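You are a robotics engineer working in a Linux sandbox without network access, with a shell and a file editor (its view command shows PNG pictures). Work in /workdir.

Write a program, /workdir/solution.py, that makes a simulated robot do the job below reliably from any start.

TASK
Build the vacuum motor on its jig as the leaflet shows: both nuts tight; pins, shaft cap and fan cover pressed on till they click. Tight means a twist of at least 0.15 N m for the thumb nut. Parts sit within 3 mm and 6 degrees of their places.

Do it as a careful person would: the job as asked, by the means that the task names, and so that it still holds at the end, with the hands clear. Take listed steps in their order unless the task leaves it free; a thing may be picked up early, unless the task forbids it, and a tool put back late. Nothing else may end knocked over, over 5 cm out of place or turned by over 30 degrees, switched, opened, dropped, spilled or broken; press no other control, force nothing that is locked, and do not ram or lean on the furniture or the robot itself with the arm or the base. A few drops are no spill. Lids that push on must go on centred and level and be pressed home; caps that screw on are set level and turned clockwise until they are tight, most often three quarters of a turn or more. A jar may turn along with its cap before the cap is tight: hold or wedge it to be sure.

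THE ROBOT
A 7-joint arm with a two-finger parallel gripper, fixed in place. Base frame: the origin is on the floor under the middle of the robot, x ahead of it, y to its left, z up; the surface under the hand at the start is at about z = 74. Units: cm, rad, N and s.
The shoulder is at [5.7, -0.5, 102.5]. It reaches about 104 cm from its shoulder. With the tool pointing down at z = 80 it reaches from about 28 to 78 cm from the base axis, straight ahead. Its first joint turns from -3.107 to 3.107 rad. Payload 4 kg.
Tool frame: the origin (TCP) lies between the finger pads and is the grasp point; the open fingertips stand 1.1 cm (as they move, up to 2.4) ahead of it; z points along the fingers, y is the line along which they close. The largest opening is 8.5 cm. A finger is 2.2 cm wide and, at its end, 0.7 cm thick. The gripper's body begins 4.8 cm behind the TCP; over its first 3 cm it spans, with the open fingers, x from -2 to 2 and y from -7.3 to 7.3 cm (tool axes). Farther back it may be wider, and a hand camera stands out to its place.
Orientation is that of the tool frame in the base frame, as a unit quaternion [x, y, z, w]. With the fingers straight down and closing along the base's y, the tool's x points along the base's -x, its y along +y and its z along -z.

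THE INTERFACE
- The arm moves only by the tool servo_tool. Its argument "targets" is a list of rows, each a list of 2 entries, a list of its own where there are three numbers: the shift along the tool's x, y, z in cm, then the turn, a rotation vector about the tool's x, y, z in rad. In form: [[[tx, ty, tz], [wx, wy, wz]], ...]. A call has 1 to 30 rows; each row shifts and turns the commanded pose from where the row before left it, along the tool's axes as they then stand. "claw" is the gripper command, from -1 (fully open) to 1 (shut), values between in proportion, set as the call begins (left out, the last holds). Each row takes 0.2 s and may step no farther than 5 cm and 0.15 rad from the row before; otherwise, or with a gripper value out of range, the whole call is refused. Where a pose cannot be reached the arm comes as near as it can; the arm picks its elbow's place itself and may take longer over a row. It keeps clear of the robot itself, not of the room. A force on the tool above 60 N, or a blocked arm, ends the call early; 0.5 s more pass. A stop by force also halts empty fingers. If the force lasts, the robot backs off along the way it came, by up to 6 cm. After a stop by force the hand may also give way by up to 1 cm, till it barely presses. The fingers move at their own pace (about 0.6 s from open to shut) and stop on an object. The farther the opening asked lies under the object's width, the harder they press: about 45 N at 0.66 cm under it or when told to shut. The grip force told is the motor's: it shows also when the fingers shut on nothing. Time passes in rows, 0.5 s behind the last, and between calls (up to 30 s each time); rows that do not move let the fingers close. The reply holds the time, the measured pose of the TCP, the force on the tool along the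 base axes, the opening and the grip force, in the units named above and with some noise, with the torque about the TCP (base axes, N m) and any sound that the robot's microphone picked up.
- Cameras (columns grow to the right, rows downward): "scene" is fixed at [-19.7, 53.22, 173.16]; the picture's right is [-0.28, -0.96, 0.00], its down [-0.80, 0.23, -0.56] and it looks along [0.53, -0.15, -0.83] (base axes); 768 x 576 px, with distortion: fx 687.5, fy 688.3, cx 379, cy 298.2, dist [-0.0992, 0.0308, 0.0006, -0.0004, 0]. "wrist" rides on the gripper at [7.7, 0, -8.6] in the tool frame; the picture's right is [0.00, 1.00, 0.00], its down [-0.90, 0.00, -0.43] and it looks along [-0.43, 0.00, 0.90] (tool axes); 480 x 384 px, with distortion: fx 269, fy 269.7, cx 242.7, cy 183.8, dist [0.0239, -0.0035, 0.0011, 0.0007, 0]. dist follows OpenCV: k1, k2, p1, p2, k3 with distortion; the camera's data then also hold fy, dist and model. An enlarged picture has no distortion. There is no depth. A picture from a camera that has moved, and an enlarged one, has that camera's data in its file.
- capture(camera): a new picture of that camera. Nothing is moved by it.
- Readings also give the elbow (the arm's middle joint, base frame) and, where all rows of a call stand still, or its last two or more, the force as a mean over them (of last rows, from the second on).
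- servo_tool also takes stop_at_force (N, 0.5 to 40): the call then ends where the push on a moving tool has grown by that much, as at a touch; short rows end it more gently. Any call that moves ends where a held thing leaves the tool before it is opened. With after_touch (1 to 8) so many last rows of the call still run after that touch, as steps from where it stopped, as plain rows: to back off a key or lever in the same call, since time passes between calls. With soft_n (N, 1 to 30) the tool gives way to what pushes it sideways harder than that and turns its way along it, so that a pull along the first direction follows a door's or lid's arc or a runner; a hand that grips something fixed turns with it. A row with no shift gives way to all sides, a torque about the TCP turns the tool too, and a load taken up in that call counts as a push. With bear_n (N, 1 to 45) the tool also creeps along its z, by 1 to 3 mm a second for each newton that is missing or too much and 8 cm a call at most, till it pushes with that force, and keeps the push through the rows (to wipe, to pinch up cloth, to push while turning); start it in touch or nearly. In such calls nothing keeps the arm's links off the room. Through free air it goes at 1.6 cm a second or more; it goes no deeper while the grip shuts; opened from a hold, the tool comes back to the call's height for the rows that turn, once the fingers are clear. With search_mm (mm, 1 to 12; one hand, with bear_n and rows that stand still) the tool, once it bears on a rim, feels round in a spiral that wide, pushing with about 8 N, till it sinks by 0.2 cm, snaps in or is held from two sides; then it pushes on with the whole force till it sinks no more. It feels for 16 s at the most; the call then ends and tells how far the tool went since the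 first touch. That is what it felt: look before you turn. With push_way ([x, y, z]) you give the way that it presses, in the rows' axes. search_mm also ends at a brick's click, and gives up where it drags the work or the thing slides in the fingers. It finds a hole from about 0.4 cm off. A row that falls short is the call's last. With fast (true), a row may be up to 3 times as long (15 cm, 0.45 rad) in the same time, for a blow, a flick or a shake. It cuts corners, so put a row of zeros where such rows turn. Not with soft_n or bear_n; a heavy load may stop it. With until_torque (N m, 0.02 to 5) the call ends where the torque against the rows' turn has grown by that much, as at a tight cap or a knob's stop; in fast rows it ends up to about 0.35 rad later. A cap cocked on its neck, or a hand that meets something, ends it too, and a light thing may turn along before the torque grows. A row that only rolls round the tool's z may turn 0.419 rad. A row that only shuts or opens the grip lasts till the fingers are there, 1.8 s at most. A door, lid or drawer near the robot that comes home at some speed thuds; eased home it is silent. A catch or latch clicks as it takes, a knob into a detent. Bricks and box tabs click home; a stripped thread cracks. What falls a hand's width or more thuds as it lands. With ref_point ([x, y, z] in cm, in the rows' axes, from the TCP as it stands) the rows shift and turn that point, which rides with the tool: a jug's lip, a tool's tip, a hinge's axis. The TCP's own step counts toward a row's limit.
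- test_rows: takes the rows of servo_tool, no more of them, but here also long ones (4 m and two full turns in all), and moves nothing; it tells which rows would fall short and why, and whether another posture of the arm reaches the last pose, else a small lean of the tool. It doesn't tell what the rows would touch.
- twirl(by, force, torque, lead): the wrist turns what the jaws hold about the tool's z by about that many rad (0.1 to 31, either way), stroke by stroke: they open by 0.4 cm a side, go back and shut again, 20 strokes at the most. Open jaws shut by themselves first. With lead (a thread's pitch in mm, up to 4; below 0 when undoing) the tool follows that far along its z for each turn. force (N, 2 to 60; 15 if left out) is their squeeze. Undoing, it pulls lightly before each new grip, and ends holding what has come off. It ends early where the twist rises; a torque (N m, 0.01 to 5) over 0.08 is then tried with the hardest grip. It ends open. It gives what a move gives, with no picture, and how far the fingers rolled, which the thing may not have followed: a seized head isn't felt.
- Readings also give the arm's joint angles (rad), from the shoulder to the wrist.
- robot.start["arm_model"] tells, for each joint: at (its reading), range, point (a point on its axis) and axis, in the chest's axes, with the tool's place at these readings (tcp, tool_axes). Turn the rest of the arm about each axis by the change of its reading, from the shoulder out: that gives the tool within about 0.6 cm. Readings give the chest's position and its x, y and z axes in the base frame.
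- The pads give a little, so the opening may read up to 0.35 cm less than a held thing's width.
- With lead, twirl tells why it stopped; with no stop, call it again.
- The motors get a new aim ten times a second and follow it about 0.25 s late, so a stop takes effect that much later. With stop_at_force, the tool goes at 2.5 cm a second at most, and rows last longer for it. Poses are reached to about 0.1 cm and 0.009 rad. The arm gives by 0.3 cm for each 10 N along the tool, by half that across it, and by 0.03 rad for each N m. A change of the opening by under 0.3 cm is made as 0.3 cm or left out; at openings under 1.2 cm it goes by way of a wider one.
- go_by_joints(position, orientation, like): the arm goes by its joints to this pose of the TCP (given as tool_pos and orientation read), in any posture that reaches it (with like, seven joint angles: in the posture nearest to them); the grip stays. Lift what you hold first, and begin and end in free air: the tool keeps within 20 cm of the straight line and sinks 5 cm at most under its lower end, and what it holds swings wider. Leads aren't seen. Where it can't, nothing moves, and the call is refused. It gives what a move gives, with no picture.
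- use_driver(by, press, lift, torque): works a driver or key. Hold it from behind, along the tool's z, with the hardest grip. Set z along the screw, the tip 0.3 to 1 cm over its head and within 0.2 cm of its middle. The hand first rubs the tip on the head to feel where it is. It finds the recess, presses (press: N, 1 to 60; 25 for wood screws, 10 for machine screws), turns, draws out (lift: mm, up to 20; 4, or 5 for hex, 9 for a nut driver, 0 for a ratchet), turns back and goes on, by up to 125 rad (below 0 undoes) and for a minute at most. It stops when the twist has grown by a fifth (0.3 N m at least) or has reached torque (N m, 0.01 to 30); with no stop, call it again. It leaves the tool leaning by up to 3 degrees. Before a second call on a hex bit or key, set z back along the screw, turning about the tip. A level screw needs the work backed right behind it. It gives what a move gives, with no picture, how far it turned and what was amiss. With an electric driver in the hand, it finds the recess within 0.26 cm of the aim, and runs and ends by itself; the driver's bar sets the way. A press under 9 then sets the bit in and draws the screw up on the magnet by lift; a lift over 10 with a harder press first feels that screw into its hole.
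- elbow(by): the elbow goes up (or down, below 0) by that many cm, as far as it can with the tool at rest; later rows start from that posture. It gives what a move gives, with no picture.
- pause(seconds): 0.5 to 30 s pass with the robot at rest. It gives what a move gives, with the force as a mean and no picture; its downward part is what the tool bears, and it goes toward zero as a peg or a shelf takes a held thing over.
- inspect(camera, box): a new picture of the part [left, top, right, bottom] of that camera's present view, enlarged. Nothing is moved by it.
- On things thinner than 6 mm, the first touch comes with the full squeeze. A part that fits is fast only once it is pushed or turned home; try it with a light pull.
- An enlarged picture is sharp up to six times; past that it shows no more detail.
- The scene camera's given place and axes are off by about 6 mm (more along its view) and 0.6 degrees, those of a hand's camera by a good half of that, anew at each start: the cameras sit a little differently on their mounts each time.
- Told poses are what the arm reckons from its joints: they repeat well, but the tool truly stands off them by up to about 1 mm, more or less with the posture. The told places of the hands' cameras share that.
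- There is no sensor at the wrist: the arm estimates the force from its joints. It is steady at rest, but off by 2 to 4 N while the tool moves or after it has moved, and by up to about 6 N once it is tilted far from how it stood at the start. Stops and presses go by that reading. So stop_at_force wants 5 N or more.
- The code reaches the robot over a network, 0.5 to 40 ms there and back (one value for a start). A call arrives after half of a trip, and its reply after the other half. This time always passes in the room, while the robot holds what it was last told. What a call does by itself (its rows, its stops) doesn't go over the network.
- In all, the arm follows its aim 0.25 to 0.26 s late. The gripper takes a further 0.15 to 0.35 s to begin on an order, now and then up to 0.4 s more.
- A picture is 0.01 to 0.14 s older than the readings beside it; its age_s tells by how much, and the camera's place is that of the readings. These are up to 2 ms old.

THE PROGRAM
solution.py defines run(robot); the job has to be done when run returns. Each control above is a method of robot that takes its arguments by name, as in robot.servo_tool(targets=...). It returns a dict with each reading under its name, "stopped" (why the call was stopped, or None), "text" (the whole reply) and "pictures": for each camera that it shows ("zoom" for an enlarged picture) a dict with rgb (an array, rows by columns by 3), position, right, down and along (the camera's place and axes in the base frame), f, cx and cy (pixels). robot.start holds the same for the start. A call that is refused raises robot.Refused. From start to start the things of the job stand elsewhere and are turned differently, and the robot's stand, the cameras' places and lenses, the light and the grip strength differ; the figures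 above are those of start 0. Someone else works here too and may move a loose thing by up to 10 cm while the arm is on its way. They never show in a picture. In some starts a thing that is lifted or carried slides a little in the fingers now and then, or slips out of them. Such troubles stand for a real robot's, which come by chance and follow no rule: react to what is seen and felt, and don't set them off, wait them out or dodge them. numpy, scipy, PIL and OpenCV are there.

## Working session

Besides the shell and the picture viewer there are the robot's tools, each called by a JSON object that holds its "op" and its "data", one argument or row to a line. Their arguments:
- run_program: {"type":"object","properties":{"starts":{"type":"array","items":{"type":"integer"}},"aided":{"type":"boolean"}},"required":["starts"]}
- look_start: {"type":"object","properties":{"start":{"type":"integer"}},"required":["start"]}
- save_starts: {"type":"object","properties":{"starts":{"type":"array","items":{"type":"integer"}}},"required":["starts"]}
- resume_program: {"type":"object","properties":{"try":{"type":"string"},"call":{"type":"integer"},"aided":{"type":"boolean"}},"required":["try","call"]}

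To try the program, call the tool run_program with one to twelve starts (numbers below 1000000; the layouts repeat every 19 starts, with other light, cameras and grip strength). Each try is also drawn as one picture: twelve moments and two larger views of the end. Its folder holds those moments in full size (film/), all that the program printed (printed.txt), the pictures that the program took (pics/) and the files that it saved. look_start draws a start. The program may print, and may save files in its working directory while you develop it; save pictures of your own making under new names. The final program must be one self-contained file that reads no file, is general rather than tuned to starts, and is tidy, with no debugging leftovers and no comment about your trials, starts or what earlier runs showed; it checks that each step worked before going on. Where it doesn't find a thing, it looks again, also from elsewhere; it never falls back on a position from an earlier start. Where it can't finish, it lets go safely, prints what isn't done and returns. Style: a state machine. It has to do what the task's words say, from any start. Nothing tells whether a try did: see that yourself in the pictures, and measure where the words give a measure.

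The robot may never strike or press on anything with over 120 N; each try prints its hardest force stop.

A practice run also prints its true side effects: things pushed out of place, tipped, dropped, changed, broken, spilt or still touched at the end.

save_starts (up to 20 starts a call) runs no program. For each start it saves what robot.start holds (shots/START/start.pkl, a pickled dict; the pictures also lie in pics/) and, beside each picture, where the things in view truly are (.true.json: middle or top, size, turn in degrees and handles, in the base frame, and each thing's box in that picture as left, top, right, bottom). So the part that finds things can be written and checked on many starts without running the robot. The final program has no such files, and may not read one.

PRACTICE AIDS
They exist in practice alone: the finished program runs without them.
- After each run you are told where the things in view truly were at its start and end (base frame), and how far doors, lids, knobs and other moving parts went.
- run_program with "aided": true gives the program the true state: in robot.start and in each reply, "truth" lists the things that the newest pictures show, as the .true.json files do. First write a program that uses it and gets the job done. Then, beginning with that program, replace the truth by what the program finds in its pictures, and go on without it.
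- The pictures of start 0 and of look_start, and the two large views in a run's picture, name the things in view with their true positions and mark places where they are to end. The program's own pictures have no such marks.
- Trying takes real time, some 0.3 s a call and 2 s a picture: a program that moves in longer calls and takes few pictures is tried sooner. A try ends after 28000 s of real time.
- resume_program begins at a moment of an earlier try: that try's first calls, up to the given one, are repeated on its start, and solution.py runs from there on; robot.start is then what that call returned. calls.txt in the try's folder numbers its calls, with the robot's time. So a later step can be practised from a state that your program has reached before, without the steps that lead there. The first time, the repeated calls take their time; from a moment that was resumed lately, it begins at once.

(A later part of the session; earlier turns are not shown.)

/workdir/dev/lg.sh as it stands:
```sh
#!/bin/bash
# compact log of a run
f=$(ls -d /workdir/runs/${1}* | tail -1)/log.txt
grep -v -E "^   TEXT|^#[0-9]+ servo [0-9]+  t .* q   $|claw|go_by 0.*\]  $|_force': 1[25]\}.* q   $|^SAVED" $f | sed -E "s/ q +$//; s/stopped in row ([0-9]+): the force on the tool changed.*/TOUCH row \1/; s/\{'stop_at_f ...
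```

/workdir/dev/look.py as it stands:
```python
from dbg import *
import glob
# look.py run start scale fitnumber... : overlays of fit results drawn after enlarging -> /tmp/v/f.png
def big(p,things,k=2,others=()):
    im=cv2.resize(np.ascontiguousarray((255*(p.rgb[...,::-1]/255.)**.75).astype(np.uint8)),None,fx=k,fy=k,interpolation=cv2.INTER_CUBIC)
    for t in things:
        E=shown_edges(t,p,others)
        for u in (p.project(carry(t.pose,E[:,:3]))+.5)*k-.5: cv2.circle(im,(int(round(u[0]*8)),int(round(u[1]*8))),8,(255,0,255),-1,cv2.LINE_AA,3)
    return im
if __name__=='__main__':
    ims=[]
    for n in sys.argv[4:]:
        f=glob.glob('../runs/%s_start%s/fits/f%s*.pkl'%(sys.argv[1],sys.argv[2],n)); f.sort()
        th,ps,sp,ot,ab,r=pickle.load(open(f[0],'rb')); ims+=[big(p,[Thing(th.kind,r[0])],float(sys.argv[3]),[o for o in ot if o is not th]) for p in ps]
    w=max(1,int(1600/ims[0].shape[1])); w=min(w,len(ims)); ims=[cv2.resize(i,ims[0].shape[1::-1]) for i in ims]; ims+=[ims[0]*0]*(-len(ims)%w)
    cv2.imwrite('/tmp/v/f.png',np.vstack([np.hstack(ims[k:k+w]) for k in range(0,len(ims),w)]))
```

View /tmp/v/f.png

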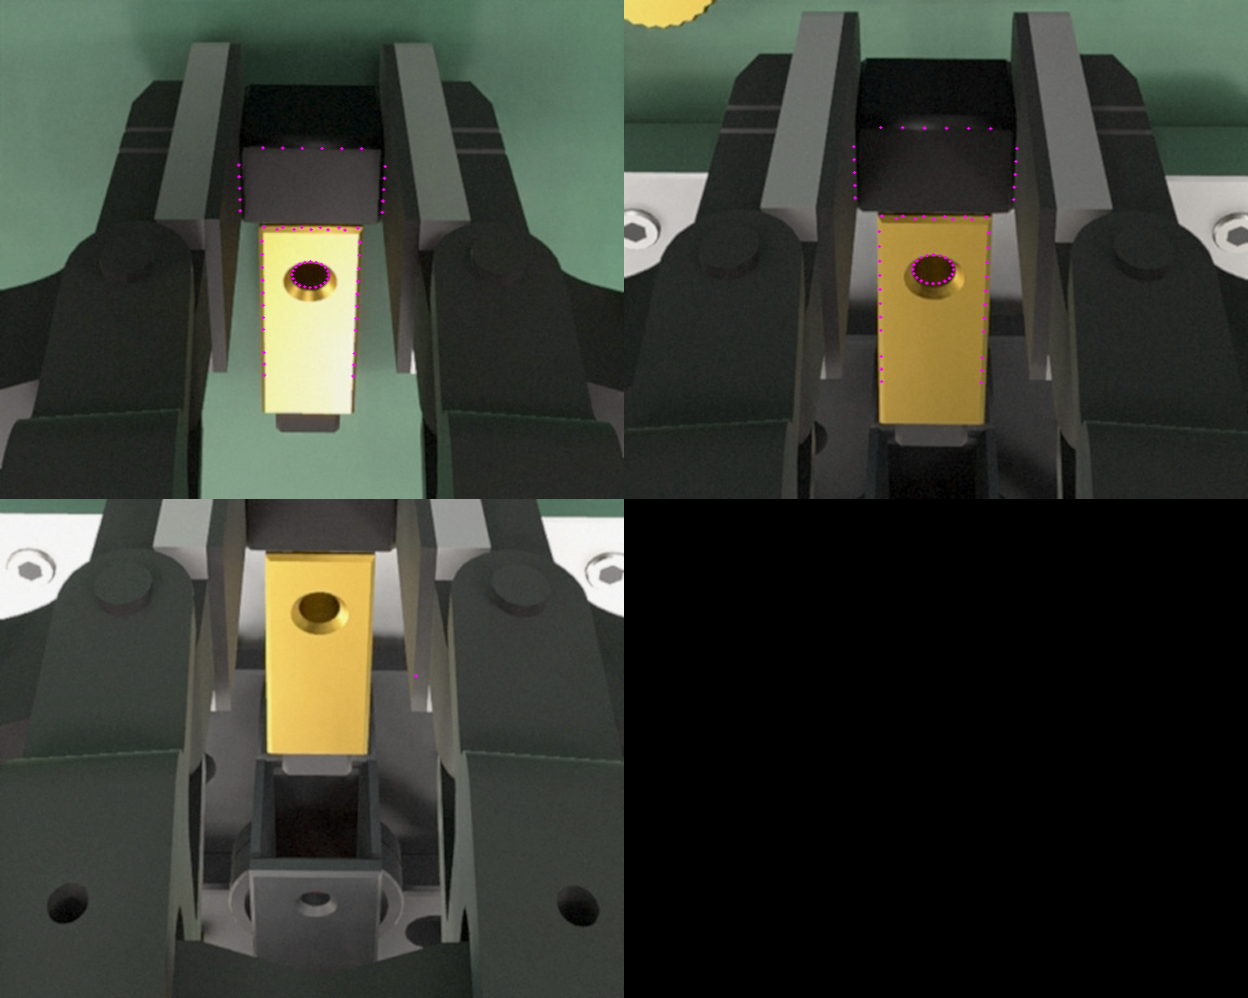

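```bash
cd /workdir; dev/lg.sh 037_start28 170 | awk '/STATE locate.*second lock/{f=1} f' | grep -v -E "^STATE" | head -12; echo; dev/lg.sh 037_start31 170 | awk '/PLAN bearing -> lower/{f=1} f' | grep -v -E "^STATE" | sed 's/ q \[[^]]*\]//; s/the tool went since the first touch/went/' | head -30; cd dev; ls ../runs/037_start28/fits | grep -E "f041[0-9]"; ./py look.py 037 28 1.3 0411 0414 0420 0429
```

```text
FIT f0412_178 locate lock pin step [-0.06 -0.078 0.003 0. 0. 0.001] borne 0.38 [30.397 48.689 74.632] yaw 143.4 tilt 90.0
PLAN lock pin -> socket cost 2.87 w 1.17 tilts 30 60 [31.4 47.9 74.6] [60. 19.2 75.7] cpu 1.0
FIT f0415_179 take lock pin step [ 0.097 0.017 0. -0. -0. -0.002] borne 0.33 [30.495 48.708 74.632] yaw 142.8 tilt 90.0
SAY second lock pin: the lock pin doesn't show under the fingers
FIT f0418_180 locate lock pin step [ 0.005 0.007 0.003 0. 0. -0.003] borne 0.35 [30.404 48.699 74.635] yaw 143.3 tilt 90.0
PLAN lock pin -> socket cost 2.87 w 1.17 tilts 30 60 [31.4 47.9 74.6] [60. 19.2 75.7] cpu 1.1
FIT f0421_181 take lock pin step [ 0.092 0.001 0. -0. -0. -0.001] borne 0.32 [30.496 48.701 74.635] yaw 143.1 tilt 90.0
SAY second lock pin: the lock pin doesn't show under the fingers
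FIT f0424_182 locate lock pin step [-0.008 -0.02 0.003 0. 0. -0.002] borne 0.35 [30.398 48.681 74.638] yaw 143.2 tilt 90.0
FIT f0427_183 locate lock pin step [ 0.027 -0.043 0.001 0. 0. 0.001] borne 0.38 [30.43 48.655 74.635] yaw 143.8 tilt 90.0
PLAN lock pin -> socket cost 2.87 w 1.17 tilts 30 60 [31.5 47.9 74.6] [60. 19.2 75.7] cpu 1.1
FIT f0430_184 take lock pin step [ 0.066 0.072 0. -0. -0. 0.001] borne 0.34 [30.495 48.725 74.636] yaw 143.8 tilt 90.0

PLAN bearing -> lower bearing cost 2.44 w 2.47 tilts 45 45 [54.7 2.7 74.4] [53.4 28. 76.4] cpu 14.5
FIT f0118_031 take bearing step [-0.059 0.099 0.003 0. -0. 0. ] borne 0.75 [54.594 2.756 74.03 ] yaw 0.0 tilt 0.0
FIT f0122_032 look_in_hand bearing step [-0.637 -0. -0.498 -0.004 0.121 0.042] borne 0.78 [54.555 2.723 74.875] yaw -1.8 tilt 7.2
FIT f0122_033 look_in_hand bearing step [ 0.009 0.003 0. -0. -0. 0. ] borne 0.52 [54.615 2.737 74.023] yaw -0.0 tilt 0.0
FIT f0122_034 look_in_hand bearing step [-0. 0. 0. -0. 0. 0.] borne 0.78 [54.555 2.724 74.875] yaw -1.8 tilt 7.2
FIT f0126_035 look_in_hand bearing step [-0. 0. 0. 0. -0. 0.] borne 0.00 [53.454 27.888 79.079] yaw -105.0 tilt 0.3
FIT f0126_036 look_in_hand bearing step [ 0.043 0.001 0.001 0. -0.001 -0. ] borne 0.39 [53.435 27.905 79.045] yaw -105.0 tilt 0.3
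FIT f0126_037 look_in_hand bearing step [ 0.125 0. 0. 0. -0.011 0. ] borne 0.58 [53.453 27.885 78.951] yaw -104.9 tilt 0.6
FIT f0127_038 sight work step [ 0.009 0.048 -0.033 0. -0. 0.001] borne 0.46 [ 0.028 0.012 -0.033] yaw 0.0 tilt 0.0
#130 servo 5 saf10 [52.72, 28.76, 79.44] F [-1.1, 1.0, 1.0] o 2.52 TOUCH row 5
#131 servo 5 {'bear_n': 12, } [52.78, 28.86, 79.42] F [-2.2, 0.5, 9.6] o 2.52
SAY lower bearing: the bearing doesn't go in
FIT f0134_039 look_in_hand bearing step [ 0.256 0. 0.207 -0. 0.047 0.002] borne 0.76 [53.379 27.999 78.793] yaw -105.1 tilt 2.6
FIT f0134_040 look_in_hand bearing step [ 0.033 0. 0.001 -0. -0.003 0. ] borne 0.17 [53.39 28. 79.082] yaw -104.9 tilt 0.2
FIT f0134_041 look_in_hand bearing step [ 0.001 -0. 0. 0. 0. 0. ] borne 0.73 [53.379 27.999 78.792] yaw -105.1 tilt 2.6
SAY lower bearing: the bearing has slid too far in the fingers
#135 servo 15 saf8 [52.59, 28.77, 79.48] F [-1.6, -0.2, 1.4] o 2.52 TOUCH row 5
FIT f0139_042 locate bearing step [ 0.011 -0.065 -0.004 0. 0. -0.001] borne 0.90 [53.399 27.999 77.48 ] yaw -105.2 tilt 2.5
PLAN bearing -> mat cost 10.33 w 2.47 tilts 18 18 [53.4 28. 77.9] [21. 51. 74.1] cpu 22.1
FIT f0142_043 take bearing step [ 0.258 -0.233 -0.003 0. 0. -0. ] borne 0.32 [53.657 27.766 77.477] yaw -105.2 tilt 2.5
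SAY lower bearing: the bearing doesn't show under the fingers
FIT f0145_044 locate bearing step [ 0.059 -0.041 -0.003 0. 0. -0. ] borne 0.87 [53.458 27.958 77.477] yaw -105.2 tilt 2.5
PLAN bearing -> mat cost 10.12 w 2.47 tilts 18 18 [53.5 27.9 77.9] [21. 51. 74.1] cpu 21.1
FIT f0150_045 take bearing step [ 0.191 -0.213 -0.003 0. 0. -0.001] borne 0.32 [53.65 27.745 77.474] yaw -105.2 tilt 2.5
SAY lower bearing: the bearing doesn't show under the fingers
FIT f0153_046 locate bearing step [-0.009 0.002 -0.005 0. 0. -0. ] borne 0.88 [53.45 27.959 77.472] yaw -105.2 tilt 2.5
PLAN bearing -> mat cost 10.14 w 2.47 tilts 18 18 [53.5 27.9 77.9] [21. 51. 74.1] cpu 19.8
FIT f0158_047 take bearing step [ 0.207 -0.222 -0.003 0. 0. 0. ] borne 0.32 [53.657 27.737 77.469] yaw -105.2 tilt 2.5
SAY lower bearing: the bearing doesn't show under the fingers
FIT f0161_048 locate bearing step [-0.006 0.02 -0.005 0. 0. -0. ] borne 0.89 [53.444 27.979 77.467] yaw -105.2 tilt 2.5
f0412_178.pkl
f0415_179.pkl
f0418_180.pklTraceback (most recent call last):
  File "/workdir/dev/look.py", line 14, in <module>
    th,ps,sp,ot,ab,r=pickle.load(open(f[0],'rb')); ims+=[big(p,[Thing(th.kind,r[0])],float(sys.argv[3]),[o for o in ot if o is not th]) for p in ps]
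                                      ~^^^
IndexError: list index out of range
```

View /tmp/v/f.png

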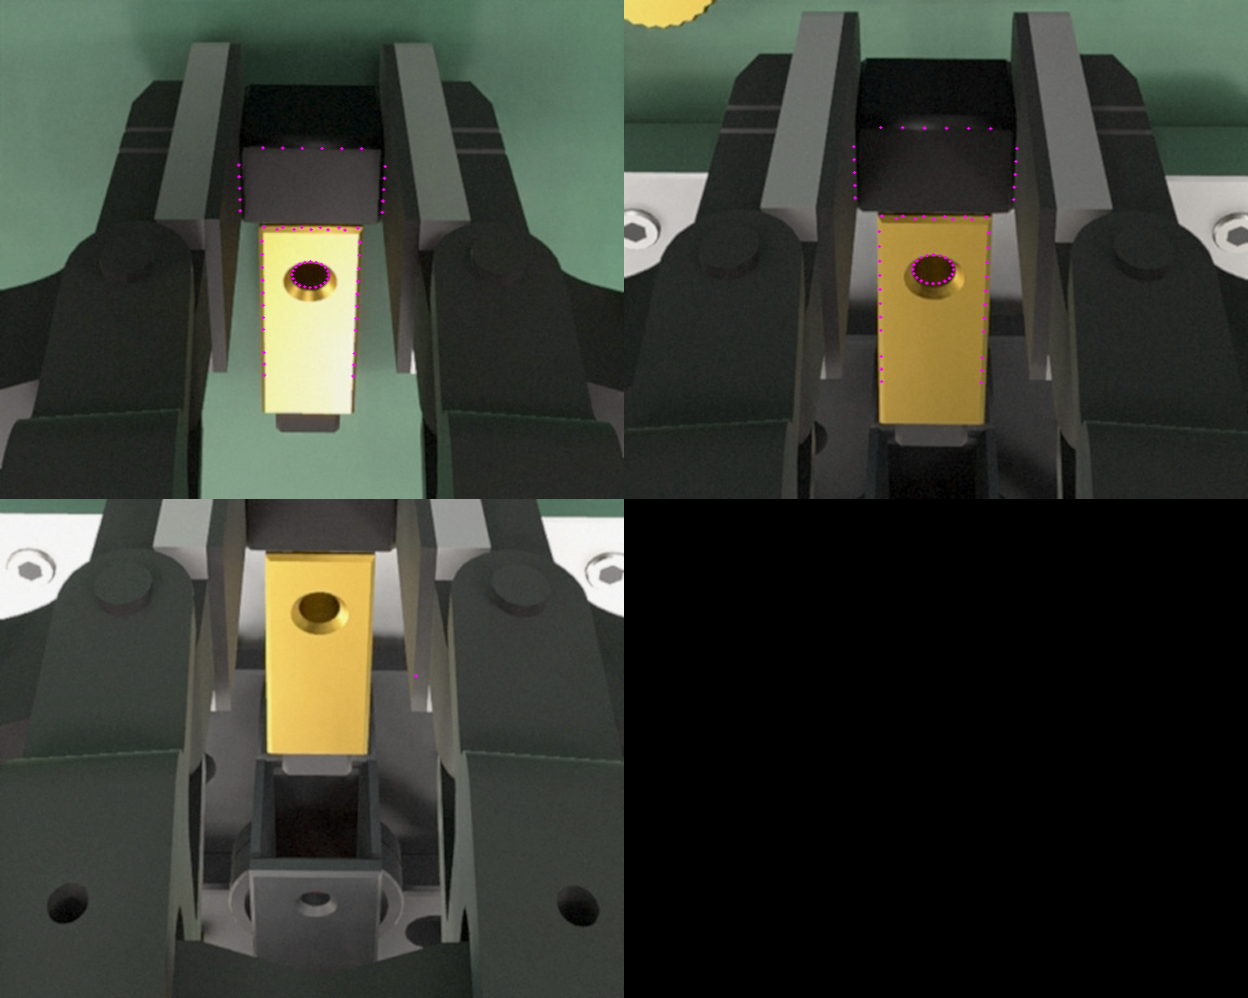

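```bash
cd /workdir/dev; ./py look.py 037 28 1.0 0412 0415 0427; grep -h -E "FIT.*(locate|take) lock pin" ../runs/037*/log.txt | grep "tilt 90" | sed -E 's/.*(locate|take).*borne ([0-9.]+).*/\2/' | tr '\n' ' '
```

```text
0.80 0.65 0.79 0.81 0.81 0.79 0.39 0.42 0.78 0.77 0.38 0.33 0.35 0.32 0.35 0.38 0.34 0.35 0.38 0.33 0.34 0.38 0.33 0.35 0.39 0.33 0.36 0.33 0.80 0.64 0.78 0.66 0.72 0.74 0.73 0.75 0.76 0.81 0.79 0.80 0.76 0.67 0.75 0.69 
```

View /tmp/v/f.png

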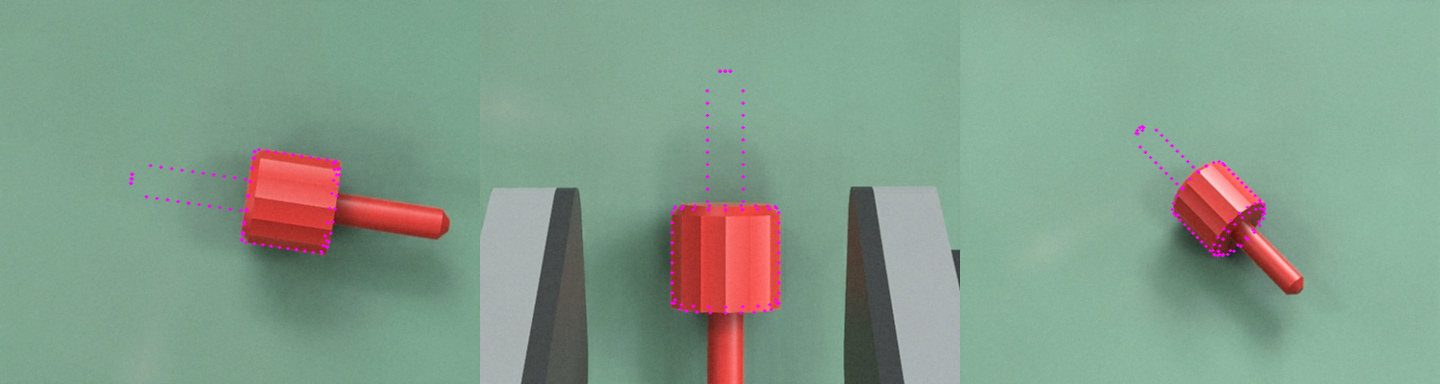

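```bash
cd /workdir; grep -E "^#6(1[6-9]|2[0-9]|3[0-9]|4[0-9]) twirl" -A1 runs/037_start29/log.txt | grep TEXT | cut -c1-330 | sed 's/wrist_force[^/]*\///; s/grip_force[^/]*\///; s/stops so far[^/]*//' ; echo; grep -E "^#89[3-9] " runs/037_start29/log.txt | cut -c1-330; grep -E "FIT f089" runs/037_start29/log.txt | cut -c1-150;  grep -A8 "fan cover left" runs/037_start29/log.txt | grep -E "FOUND|STATE" | cut -c1-200; echo; grep -E "^#1(2[5-9]|3[01]) " runs/037_start27/log.txt | cut -c1-130; grep -A12 "bearing left" runs/037_start27/log.txt | grep -E "FOUND|STATE" | cut -c1-200
```

```text
   TEXT  mean force: [0.14, 0.46, 0.43] / wrist_torque: [0.01, 0.04, -0.01] /  fingers rolled: 0.0 / strokes: 0 / stopped: the jaws are shut, and hold nothing
   TEXT  mean force: [0.14, 0.47, 0.4] / wrist_torque: [0.02, 0.07, 0.02] /  fingers rolled: 0.0 / strokes: 0 / stopped: the jaws are shut, and hold nothing
   TEXT  mean force: [0.13, 0.42, 0.4] / wrist_torque: [0.02, 0.08, 0.01] /  fingers rolled: 0.0 / strokes: 0 / stopped: the jaws are shut, and hold nothing
   TEXT  mean force: [0.14, 0.46, 0.4] / wrist_torque: [-0.02, 0.07, 0.01] /  fingers rolled: 0.0 / strokes: 0 / stopped: the jaws are shut, and hold nothing
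   TEXT  mean force: [0.13, 0.48, 0.41] / wrist_torque: [-0.02, 0.08, 0.01] /  fingers rolled: 0.0 / strokes: 0 / stopped: the jaws are shut, and hold nothing
   TEXT  mean force: [0.06, 0.08, -0.19] / wrist_torque: [0.07, 0.02, 0.02] /  fingers rolled: 15.708 / strokes: 6
   TEXT  mean force: [-0.28, 0.07, -0.34] / wrist_torque: [0.07, -0.17, -0.03] /  fingers rolled: 8.308 / strokes: 5 / stopped: the twist at the wrist rose to the torque asked for
   TEXT  mean force: [0.12, 0.2, 0.33] / wrist_torque: [0.07, -0.06, 0.03] /  fingers rolled: 0.035 / strokes: 2 / stopped: the twist at the wrist rose to the torque asked for

#894 servo 2 {'stop_at_force': 15} t 2005.0 [72.94, -27.25, 82.37] F [-0.6, 0.1, 1.3] o 5.37 q   
#895 servo 5 {'stop_at_force': 12} t 2006.5 [72.97, -27.25, 80.79] F [-1.5, 0.2, 1.2] o 5.37 q   
#896 servo 1 {'claw': 1.0} t 2008.4 [72.92, -27.23, 80.88] F [-2.3, 0.9, 0.3] o 4.32 q   
#898 servo 2  t 2009.6 [72.93, -27.24, 83.97] F [-0.3, 0.3, -0.3] o 3.23 q [-0.4, 1.0, -0.0, 1.0, -0.0, 0.9, 0.2] stopped in row 2: the held thing left the tool; the commanded pose is now the measured one {'stopped in row 2': 'the held thing left the tool; the commanded pose is now the measured one'}
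#899 servo 3  t 2010.8 [72.92, -27.22, 87.96] F [-1.1, 1.2, 1.0] o 0.0 q   
FIT f0890_390 locate fan cover step [-0.074  0.069 -0.016  0.     0.    -0.   ] borne 0.79 [ 72.967 -27.236  73.966] yaw -0.0 tilt 0.0
FIT f0893_391 take fan cover step [-0.075 -0.003 -0.001  0.     0.    -0.   ] borne 0.71 [ 72.893 -27.239  73.965] yaw -0.0 tilt 0.0
FIT f0897_392 look_in_hand fan cover step [ 0.024 -0.005 -0.056 -0.002 -0.025  0.008] borne 0.73 [ 72.774 -27.193  74.039] yaw -0.5 tilt 1.4
FIT f0897_393 look_in_hand fan cover step [-0.013 -0.    -0.     0.    -0.002  0.   ] borne 0.66 [ 72.872 -27.228  73.963] yaw -0.0 tilt 0.1
FIT f0897_394 look_in_hand fan cover step [-0.034 -0.007 -0.     0.    -0.01   0.   ] borne 0.72 [ 72.812 -27.204  73.984] yaw -0.0 tilt 0.6
STATE recover #898 [fan cover] fan cover the fan cover left the fingers
STATE search #899 [fan cover] fan cover 
FOUND [('fan cover', [72.9, -27.1, 76.7], np.float64(1.0))] missing [] cpu 0.1
STATE choose #902 [fan cover] fan cover 
STATE locate #902 [fan cover] fan cover 

#125 servo 2 {'stop_at_force': 15} t 223.6 [56.53, 0.64, 78.01] F [2.2, 0.1, -2.4] o 3.44 q   
#126 servo 4 {'stop_at_force': 12} t 224.9 [56.59, 0.58, 76.55] F [2.0, 0.1, -1.8] o 3.44 q   
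#127 servo 1 {'claw': 1.0} t 226.2 [56.58, 0.59, 76.55] F [1.9, 0.1, -1.8] o 2.56 q   
#129 servo 2  t 227.3 [56.55, 0.64, 79.57] F [1.6, -1.5, -2.6] o 2.56 q   
#130 servo 30  t 231.7 [43.24, 10.85, 86.03] F [2.0, 0.3, -1.5] o 0.0 q [-0.1, 0.6, -0.3, 1.7, -0.0, 1.1, -0.4] stopped in row 18:
#131 servo 3  t 232.9 [43.2, 10.9, 90.03] F [0.5, 0.1, -2.5] o 0.0 q   
STATE recover #130 [lower bearing] bearing the bearing left the fingers
STATE search #131 [lower bearing] bearing 
FOUND [('bearing', [45.0, 11.0, 74.4], np.float64(1.0))] missing [] cpu 0.2
STATE choose #134 [lower bearing] bearing 
STATE locate #134 [lower bearing] bearing 
STATE plan #136 [lower bearing] bearing 
STATE grasp #136 [lower bearing] bearing 
```

```bash
cd /workdir; for r in 29 30; do awk '/STATE insert.*first thumb/{f=1} /second thumb nut: done/{f=0} f' runs/037_start$r/log.txt | grep -E "^#.*(twirl|force': 10|claw)|INSERTED|CHECK|TEXT.*rolled" | grep -v "hold nothing" | sed -E 's/^   TEXT.*fingers rolled/      rolled/; s/\{.by[^}]*\}//; s/ q .*//' | cut -c1-130; echo; done
```

```text
#613 servo 7 {'stop_at_force': 10} t 1150.7 [64.07, 17.04, 89.97] F [-2.7, 0.9, 3.5] o 2.11
INSERTED h 0.37 aside 0.10 tilt 0.002
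#614 twirl 0  t 1229.6 [64.08, 17.02, 90.12] F [0.5, 0.6, 0.8] o 0.0
      rolled: 13.125 / strokes: 7 / stopped: the grip shut on nothing
#632 servo 1 {'claw': 0.26} t 1273.4 [58.89, 15.55, 97.15] F [0.8, -0.3, -0.6] o 3.2
#637 servo 1 {'claw': 1.0} t 1280.9 [64.11, 17.05, 89.59] F [0.1, 0.4, 1.6] o 2.18
#639 servo 2 {'stop_at_force': 10} t 1282.0 [64.11, 17.05, 89.59] F [-0.8, -1.8, 1.6] o 2.18
INSERTED h 0.29 aside 0.09 tilt 0.006
#640 twirl 0  t 1343.3 [64.05, 17.01, 89.4] F [0.1, 0.1, -0.2] o 3.23
      rolled: 15.708 / strokes: 6
#641 twirl 0  t 1394.0 [64.04, 17.04, 89.35] F [-0.2, 0.0, -0.3] o 3.23
      rolled: 8.308 / strokes: 5 / stopped: the twist at the wrist rose to the torque asked for
#642 twirl 0  t 1405.5 [64.05, 17.05, 89.36] F [0.1, 0.5, 0.2] o 3.23
      rolled: 0.035 / strokes: 2 / stopped: the twist at the wrist rose to the torque asked for
CHECK first thumb nut h -0.04 aside 0.06 tilt 0.010 accept
#654 servo 1 {'claw': 0.26} t 1436.2 [72.49, -12.27, 84.99] F [-0.3, -0.2, -0.6] o 3.23
#659 servo 1 {'claw': 1.0} t 1443.1 [77.79, -13.39, 77.72] F [-0.3, 0.0, 0.8] o 2.18
#667 servo 7 {'stop_at_force': 10} t 1452.0 [71.27, 17.15, 89.84] F [0.5, -0.1, 1.0] o 2.11
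INSERTED h 0.31 aside 0.14 tilt 0.009
#668 twirl 0  t 1469.2 [70.2, 16.63, 90.34] F [0.6, 0.0, 1.7] o 0.0
      rolled: 1.047 / strokes: 2 / stopped: the grip shut on nothing
#686 servo 1 {'claw': 0.26} t 1508.3 [65.95, 15.72, 97.3] F [-0.7, -0.1, 0.4] o 3.2
#691 servo 1 {'claw': 1.0} t 1515.2 [71.05, 17.07, 89.7] F [-1.3, 0.8, 1.5] o 2.11
#693 servo 2 {'stop_at_force': 10} t 1516.3 [71.07, 17.06, 89.7] F [-3.4, -0.9, 4.1] o 2.11
INSERTED h 0.41 aside 0.10 tilt 0.004
#694 twirl 0  t 1577.1 [71.09, 17.06, 89.44] F [0.3, 0.1, 1.3] o 3.23
      rolled: 15.533 / strokes: 6
#695 twirl 0  t 1647.5 [71.03, 17.06, 89.34] F [-0.4, 0.0, 1.0] o 3.23
      rolled: 15.708 / strokes: 6
#696 twirl 0  t 1685.5 [71.0, 17.08, 89.21] F [-0.8, 0.9, 0.3] o 3.23
      rolled: 4.712 / strokes: 4 / stopped: the twist at the wrist rose to the torque asked for
#697 twirl 0  t 1696.8 [71.04, 16.97, 89.19] F [-0.1, 0.7, 0.9] o 3.23
      rolled: 0.017 / strokes: 2 / stopped: the twist at the wrist rose to the torque asked for
CHECK second thumb nut h -0.07 aside 0.10 tilt 0.026 accept

#555 servo 7 {'stop_at_force': 10} t 1058.6 [48.81, 37.4, 89.58] F [-1.0, -2.8, 0.9] o 2.2
INSERTED h 0.33 aside 0.04 tilt 0.002
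#556 twirl 0  t 1120.1 [48.79, 37.43, 89.43] F [0.1, -0.6, 0.8] o 3.35
      rolled: 15.882 / strokes: 6
#557 twirl 0  t 1190.9 [48.87, 37.47, 89.21] F [1.2, -1.4, -0.9] o 3.24
      rolled: 15.708 / strokes: 6
#558 twirl 0  t 1239.3 [48.87, 37.5, 89.1] F [2.8, 0.2, 0.0] o 3.24
      rolled: 6.51 / strokes: 5 / stopped: the twist at the wrist rose to the torque asked for
#559 twirl 0  t 1251.2 [48.89, 37.46, 89.11] F [0.8, 0.2, 1.2] o 3.24
      rolled: 0.035 / strokes: 2 / stopped: the twist at the wrist rose to the torque asked for
CHECK first thumb nut h -0.02 aside 0.10 tilt 0.017 accept
#571 servo 1 {'claw': 0.26} t 1281.6 [51.01, 10.56, 85.06] F [1.2, -1.9, 1.5] o 3.24
#576 servo 1 {'claw': 1.0} t 1288.2 [55.57, 7.78, 77.53] F [0.8, -1.0, 0.6] o 2.16
#585 servo 7 {'stop_at_force': 10} t 1298.0 [43.8, 32.54, 89.74] F [0.0, -2.3, 1.6] o 2.16
INSERTED h 0.38 aside 0.06 tilt 0.007
#586 twirl 0  t 1360.5 [43.78, 32.6, 89.61] F [0.7, -0.3, 0.1] o 3.24
      rolled: 16.232 / strokes: 6
#587 twirl 0  t 1431.4 [43.92, 32.61, 89.53] F [-0.2, 0.8, -1.2] o 3.24
      rolled: 15.708 / strokes: 6
#588 twirl 0  t 1470.0 [43.82, 32.56, 89.5] F [0.5, -0.4, -1.5] o 3.24
      rolled: 5.62 / strokes: 4 / stopped: the twist at the wrist rose to the torque asked for
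#589 twirl 0  t 1481.3 [43.81, 32.55, 89.49] F [0.2, -0.5, -0.2] o 3.24
      rolled: 0.035 / strokes: 2 / stopped: the twist at the wrist rose to the torque asked for
CHECK second thumb nut h -0.03 aside 0.05 tilt 0.012 accept
```

```bash
cd /workdir; grep -h -E "^PLAN thumb" runs/037_start29/log.txt runs/037_start30/log.txt | cut -c1-120; grep -E "^FIT f06(0[0-9]|5[0-9]|6[0-6]).*look_in_hand thumb" runs/037_start29/log.txt | cut -c1-150; grep -E "^#(613|614|667|668) " runs/037_start29/calls.txt runs/037_start29/log.txt | cut -c1-260; grep -h -E "^(SURVEY)" runs/037*/log.txt | cut -c1-150
```

```text
PLAN thumb nut -> first thumb nut cost 0.45 w 2.14 tilts 0 0 [55.9  6.5 74.8] [64.1 17.1 85.8] cpu 0.1
PLAN thumb nut -> first thumb nut cost 0.45 w 2.14 tilts 0 0 [64.  17.  86.9] [64.1 17.1 85.8] cpu 0.2
PLAN thumb nut -> second thumb nut cost 0.67 w 2.14 tilts 15 15 [ 77.6 -13.3  74.8] [71.1 17.1 85.8] cpu 0.2
PLAN thumb nut -> second thumb nut cost 0.45 w 2.14 tilts 1 0 [71.1 17.1 87. ] [71.1 17.1 85.8] cpu 0.2
PLAN thumb nut -> first thumb nut cost 0.44 w 2.14 tilts 0 0 [58.8 28.5 74.8] [48.8 37.4 85.8] cpu 0.2
PLAN thumb nut -> second thumb nut cost 0.45 w 2.14 tilts 0 0 [55.6  7.8 74.8] [43.8 32.4 85.8] cpu 0.2
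FIT f0604_267 look_in_hand thumb nut step [ 0.031 -0.034 -0.067  0.005  0.002 -0.028] borne 0.72 [55.855  6.436 74.047] yaw 1.6 tilt 0.3
FIT f0604_268 look_in_hand thumb nut step [-0.008 -0.011 -0.     0.    -0.     0.   ] borne 0.65 [55.811  6.404 73.98 ] yaw -0.0 tilt 0.0
FIT f0604_269 look_in_hand thumb nut step [-0.014 -0.031  0.     0.001  0.001 -0.001] borne 0.71 [55.81   6.426 73.988] yaw -0.0 tilt 0.1
FIT f0607_270 look_in_hand thumb nut step [ 0.024 -0.     0.345 -0.006  0.016 -0.001] borne 0.62 [64.23  17.121 88.845] yaw 14.8 tilt 0.9
FIT f0607_271 look_in_hand thumb nut step [ 0.001  0.001  0.    -0.    -0.    -0.   ] borne 0.23 [64.181 17.116 89.19 ] yaw 14.8 tilt 0.2
FIT f0607_272 look_in_hand thumb nut step [ 0.002 -0.002  0.     0.    -0.    -0.   ] borne 0.62 [64.23  17.124 88.844] yaw 14.8 tilt 0.9
FIT f0609_273 look_in_hand thumb nut step [ 0.001  0.001 -0.002 -0.    -0.     0.   ] borne 0.66 [64.197 17.094 89.096] yaw 14.8 tilt 0.3
FIT f0609_274 look_in_hand thumb nut step [-0.     0.001 -0.    -0.    -0.     0.   ] borne 0.66 [64.196 17.095 89.095] yaw 14.8 tilt 0.4
FIT f0609_275 look_in_hand thumb nut step [-0.     0.002  0.     0.    -0.    -0.   ] borne 0.64 [64.196 17.095 89.094] yaw 14.8 tilt 0.4
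FIT f0660_292 look_in_hand thumb nut step [ 0.025  0.007 -0.103  0.002  0.005 -0.035] borne 0.70 [ 77.533 -13.388  74.082] yaw 2.0 tilt 0.5
FIT f0660_293 look_in_hand thumb nut step [-0.018  0.009 -0.    -0.    -0.001 -0.   ] borne 0.58 [ 77.517 -13.349  73.976] yaw 0.0 tilt 0.1
FIT f0660_294 look_in_hand thumb nut step [-0.039  0.038 -0.    -0.    -0.004 -0.001] borne 0.74 [ 77.486 -13.37   73.997] yaw 0.1 tilt 0.2
FIT f0663_295 look_in_hand thumb nut step [ 0.001  0.001  0.003  0.001 -0.011  0.001] borne 0.62 [71.051 17.078 89.177] yaw 30.1 tilt 0.9
FIT f0663_296 look_in_hand thumb nut step [-0.003 -0.    -0.     0.    -0.     0.   ] borne 0.65 [71.067 17.079 89.171] yaw 30.2 tilt 0.3
FIT f0663_297 look_in_hand thumb nut step [-0.009  0.006 -0.     0.    -0.001 -0.   ] borne 0.62 [71.061 17.072 89.176] yaw 30.2 tilt 0.4
runs/037_start29/log.txt:#613 servo 7 {'stop_at_force': 10} t 1150.7 [64.07, 17.04, 89.97] F [-2.7, 0.9, 3.5] o 2.11 q   
runs/037_start29/log.txt:#614 twirl 0 {'by': 31.0, 'lead': 0.8, 'torque': 0.25} t 1229.6 [64.08, 17.02, 90.12] F [0.5, 0.6, 0.8] o 0.0 q [0.2, 0.8, -0.1, 1.1, 0.1, 1.3, -0.2] the grip shut on nothing {'fingers rolled': 13.125, 'strokes': 7}
runs/037_start29/log.txt:#667 servo 7 {'stop_at_force': 10} t 1452.0 [71.27, 17.15, 89.84] F [0.5, -0.1, 1.0] o 2.11 q [0.2, 0.8, -0.1, 1.2, 0.1, 0.9, -0.0] stopped in row 7: the force on the tool changed by as much as was asked; the commanded pose now lies on
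runs/037_start29/log.txt:#668 twirl 0 {'by': 31.0, 'lead': 0.8, 'torque': 0.25} t 1469.2 [70.2, 16.63, 90.34] F [0.6, 0.0, 1.7] o 0.0 q [0.3, 0.8, 0.2, 1.2, -0.1, 0.9, -0.9] the grip shut on nothing {'fingers rolled': 1.047, 'strokes': 2}
SURVEY jig [49.868 24.339 73.986] yaw 134.8 tilt 0.0 err [ 0.449 -0.054 -0.945  0.     0.005  0.007] missing [] way ['rotor', 'collar'] leaf [68.971 4
SURVEY jig [49.805 31.431 74.044] yaw 135.0 tilt 0.1 err [ 0.076 -0.009 -0.363 -0.    -0.003  0.001] missing [] way ['lock pin'] leaf [59.811 53.66  7
SURVEY jig [67.588 17.012 73.979] yaw 90.0 tilt 0.1 err [-0.035 -0.111 -0.107 -0.001 -0.     0.004] missing ['shaft cap'] way ['lock pin'] leaf [88.86
SURVEY jig [46.314 34.894 74.   ] yaw 135.2 tilt 0.1 err [-0.117 -0.055 -0.342  0.    -0.001 -0.005] missing [] way ['lock pin'] leaf [58.858 51.404 7
SURVEY jig [53.427 27.937 74.014] yaw 134.9 tilt 0.0 err [-0.16   0.005  0.268  0.003 -0.     0.005] missing [] way ['spacer', 'lock pin'] leaf [71.18
```

```bash
cd /workdir/dev; ./py look.py 037 28 1.1 0192_063 0198_066 0199_067; grep -E "^PLAN rotor" ../runs/037_start28/log.txt | cut -c1-110
```

```text
PLAN rotor -> socket cost 2.33 w 3.96 tilts 30 60 [53.7 17.4 76. ] [67.2 11.9 74.4] cpu 0.2
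PLAN rotor -> socket cost 3.21 w 3.96 tilts 45 45 [21.4 48.  76. ] [67.2 11.9 74.4] cpu 2.5
PLAN rotor -> rotor cost 0.00 w 0.80 tilts 0 0 [67.3 12.  81.5] [49.8 31.4 76. ] cpu 0.2
```

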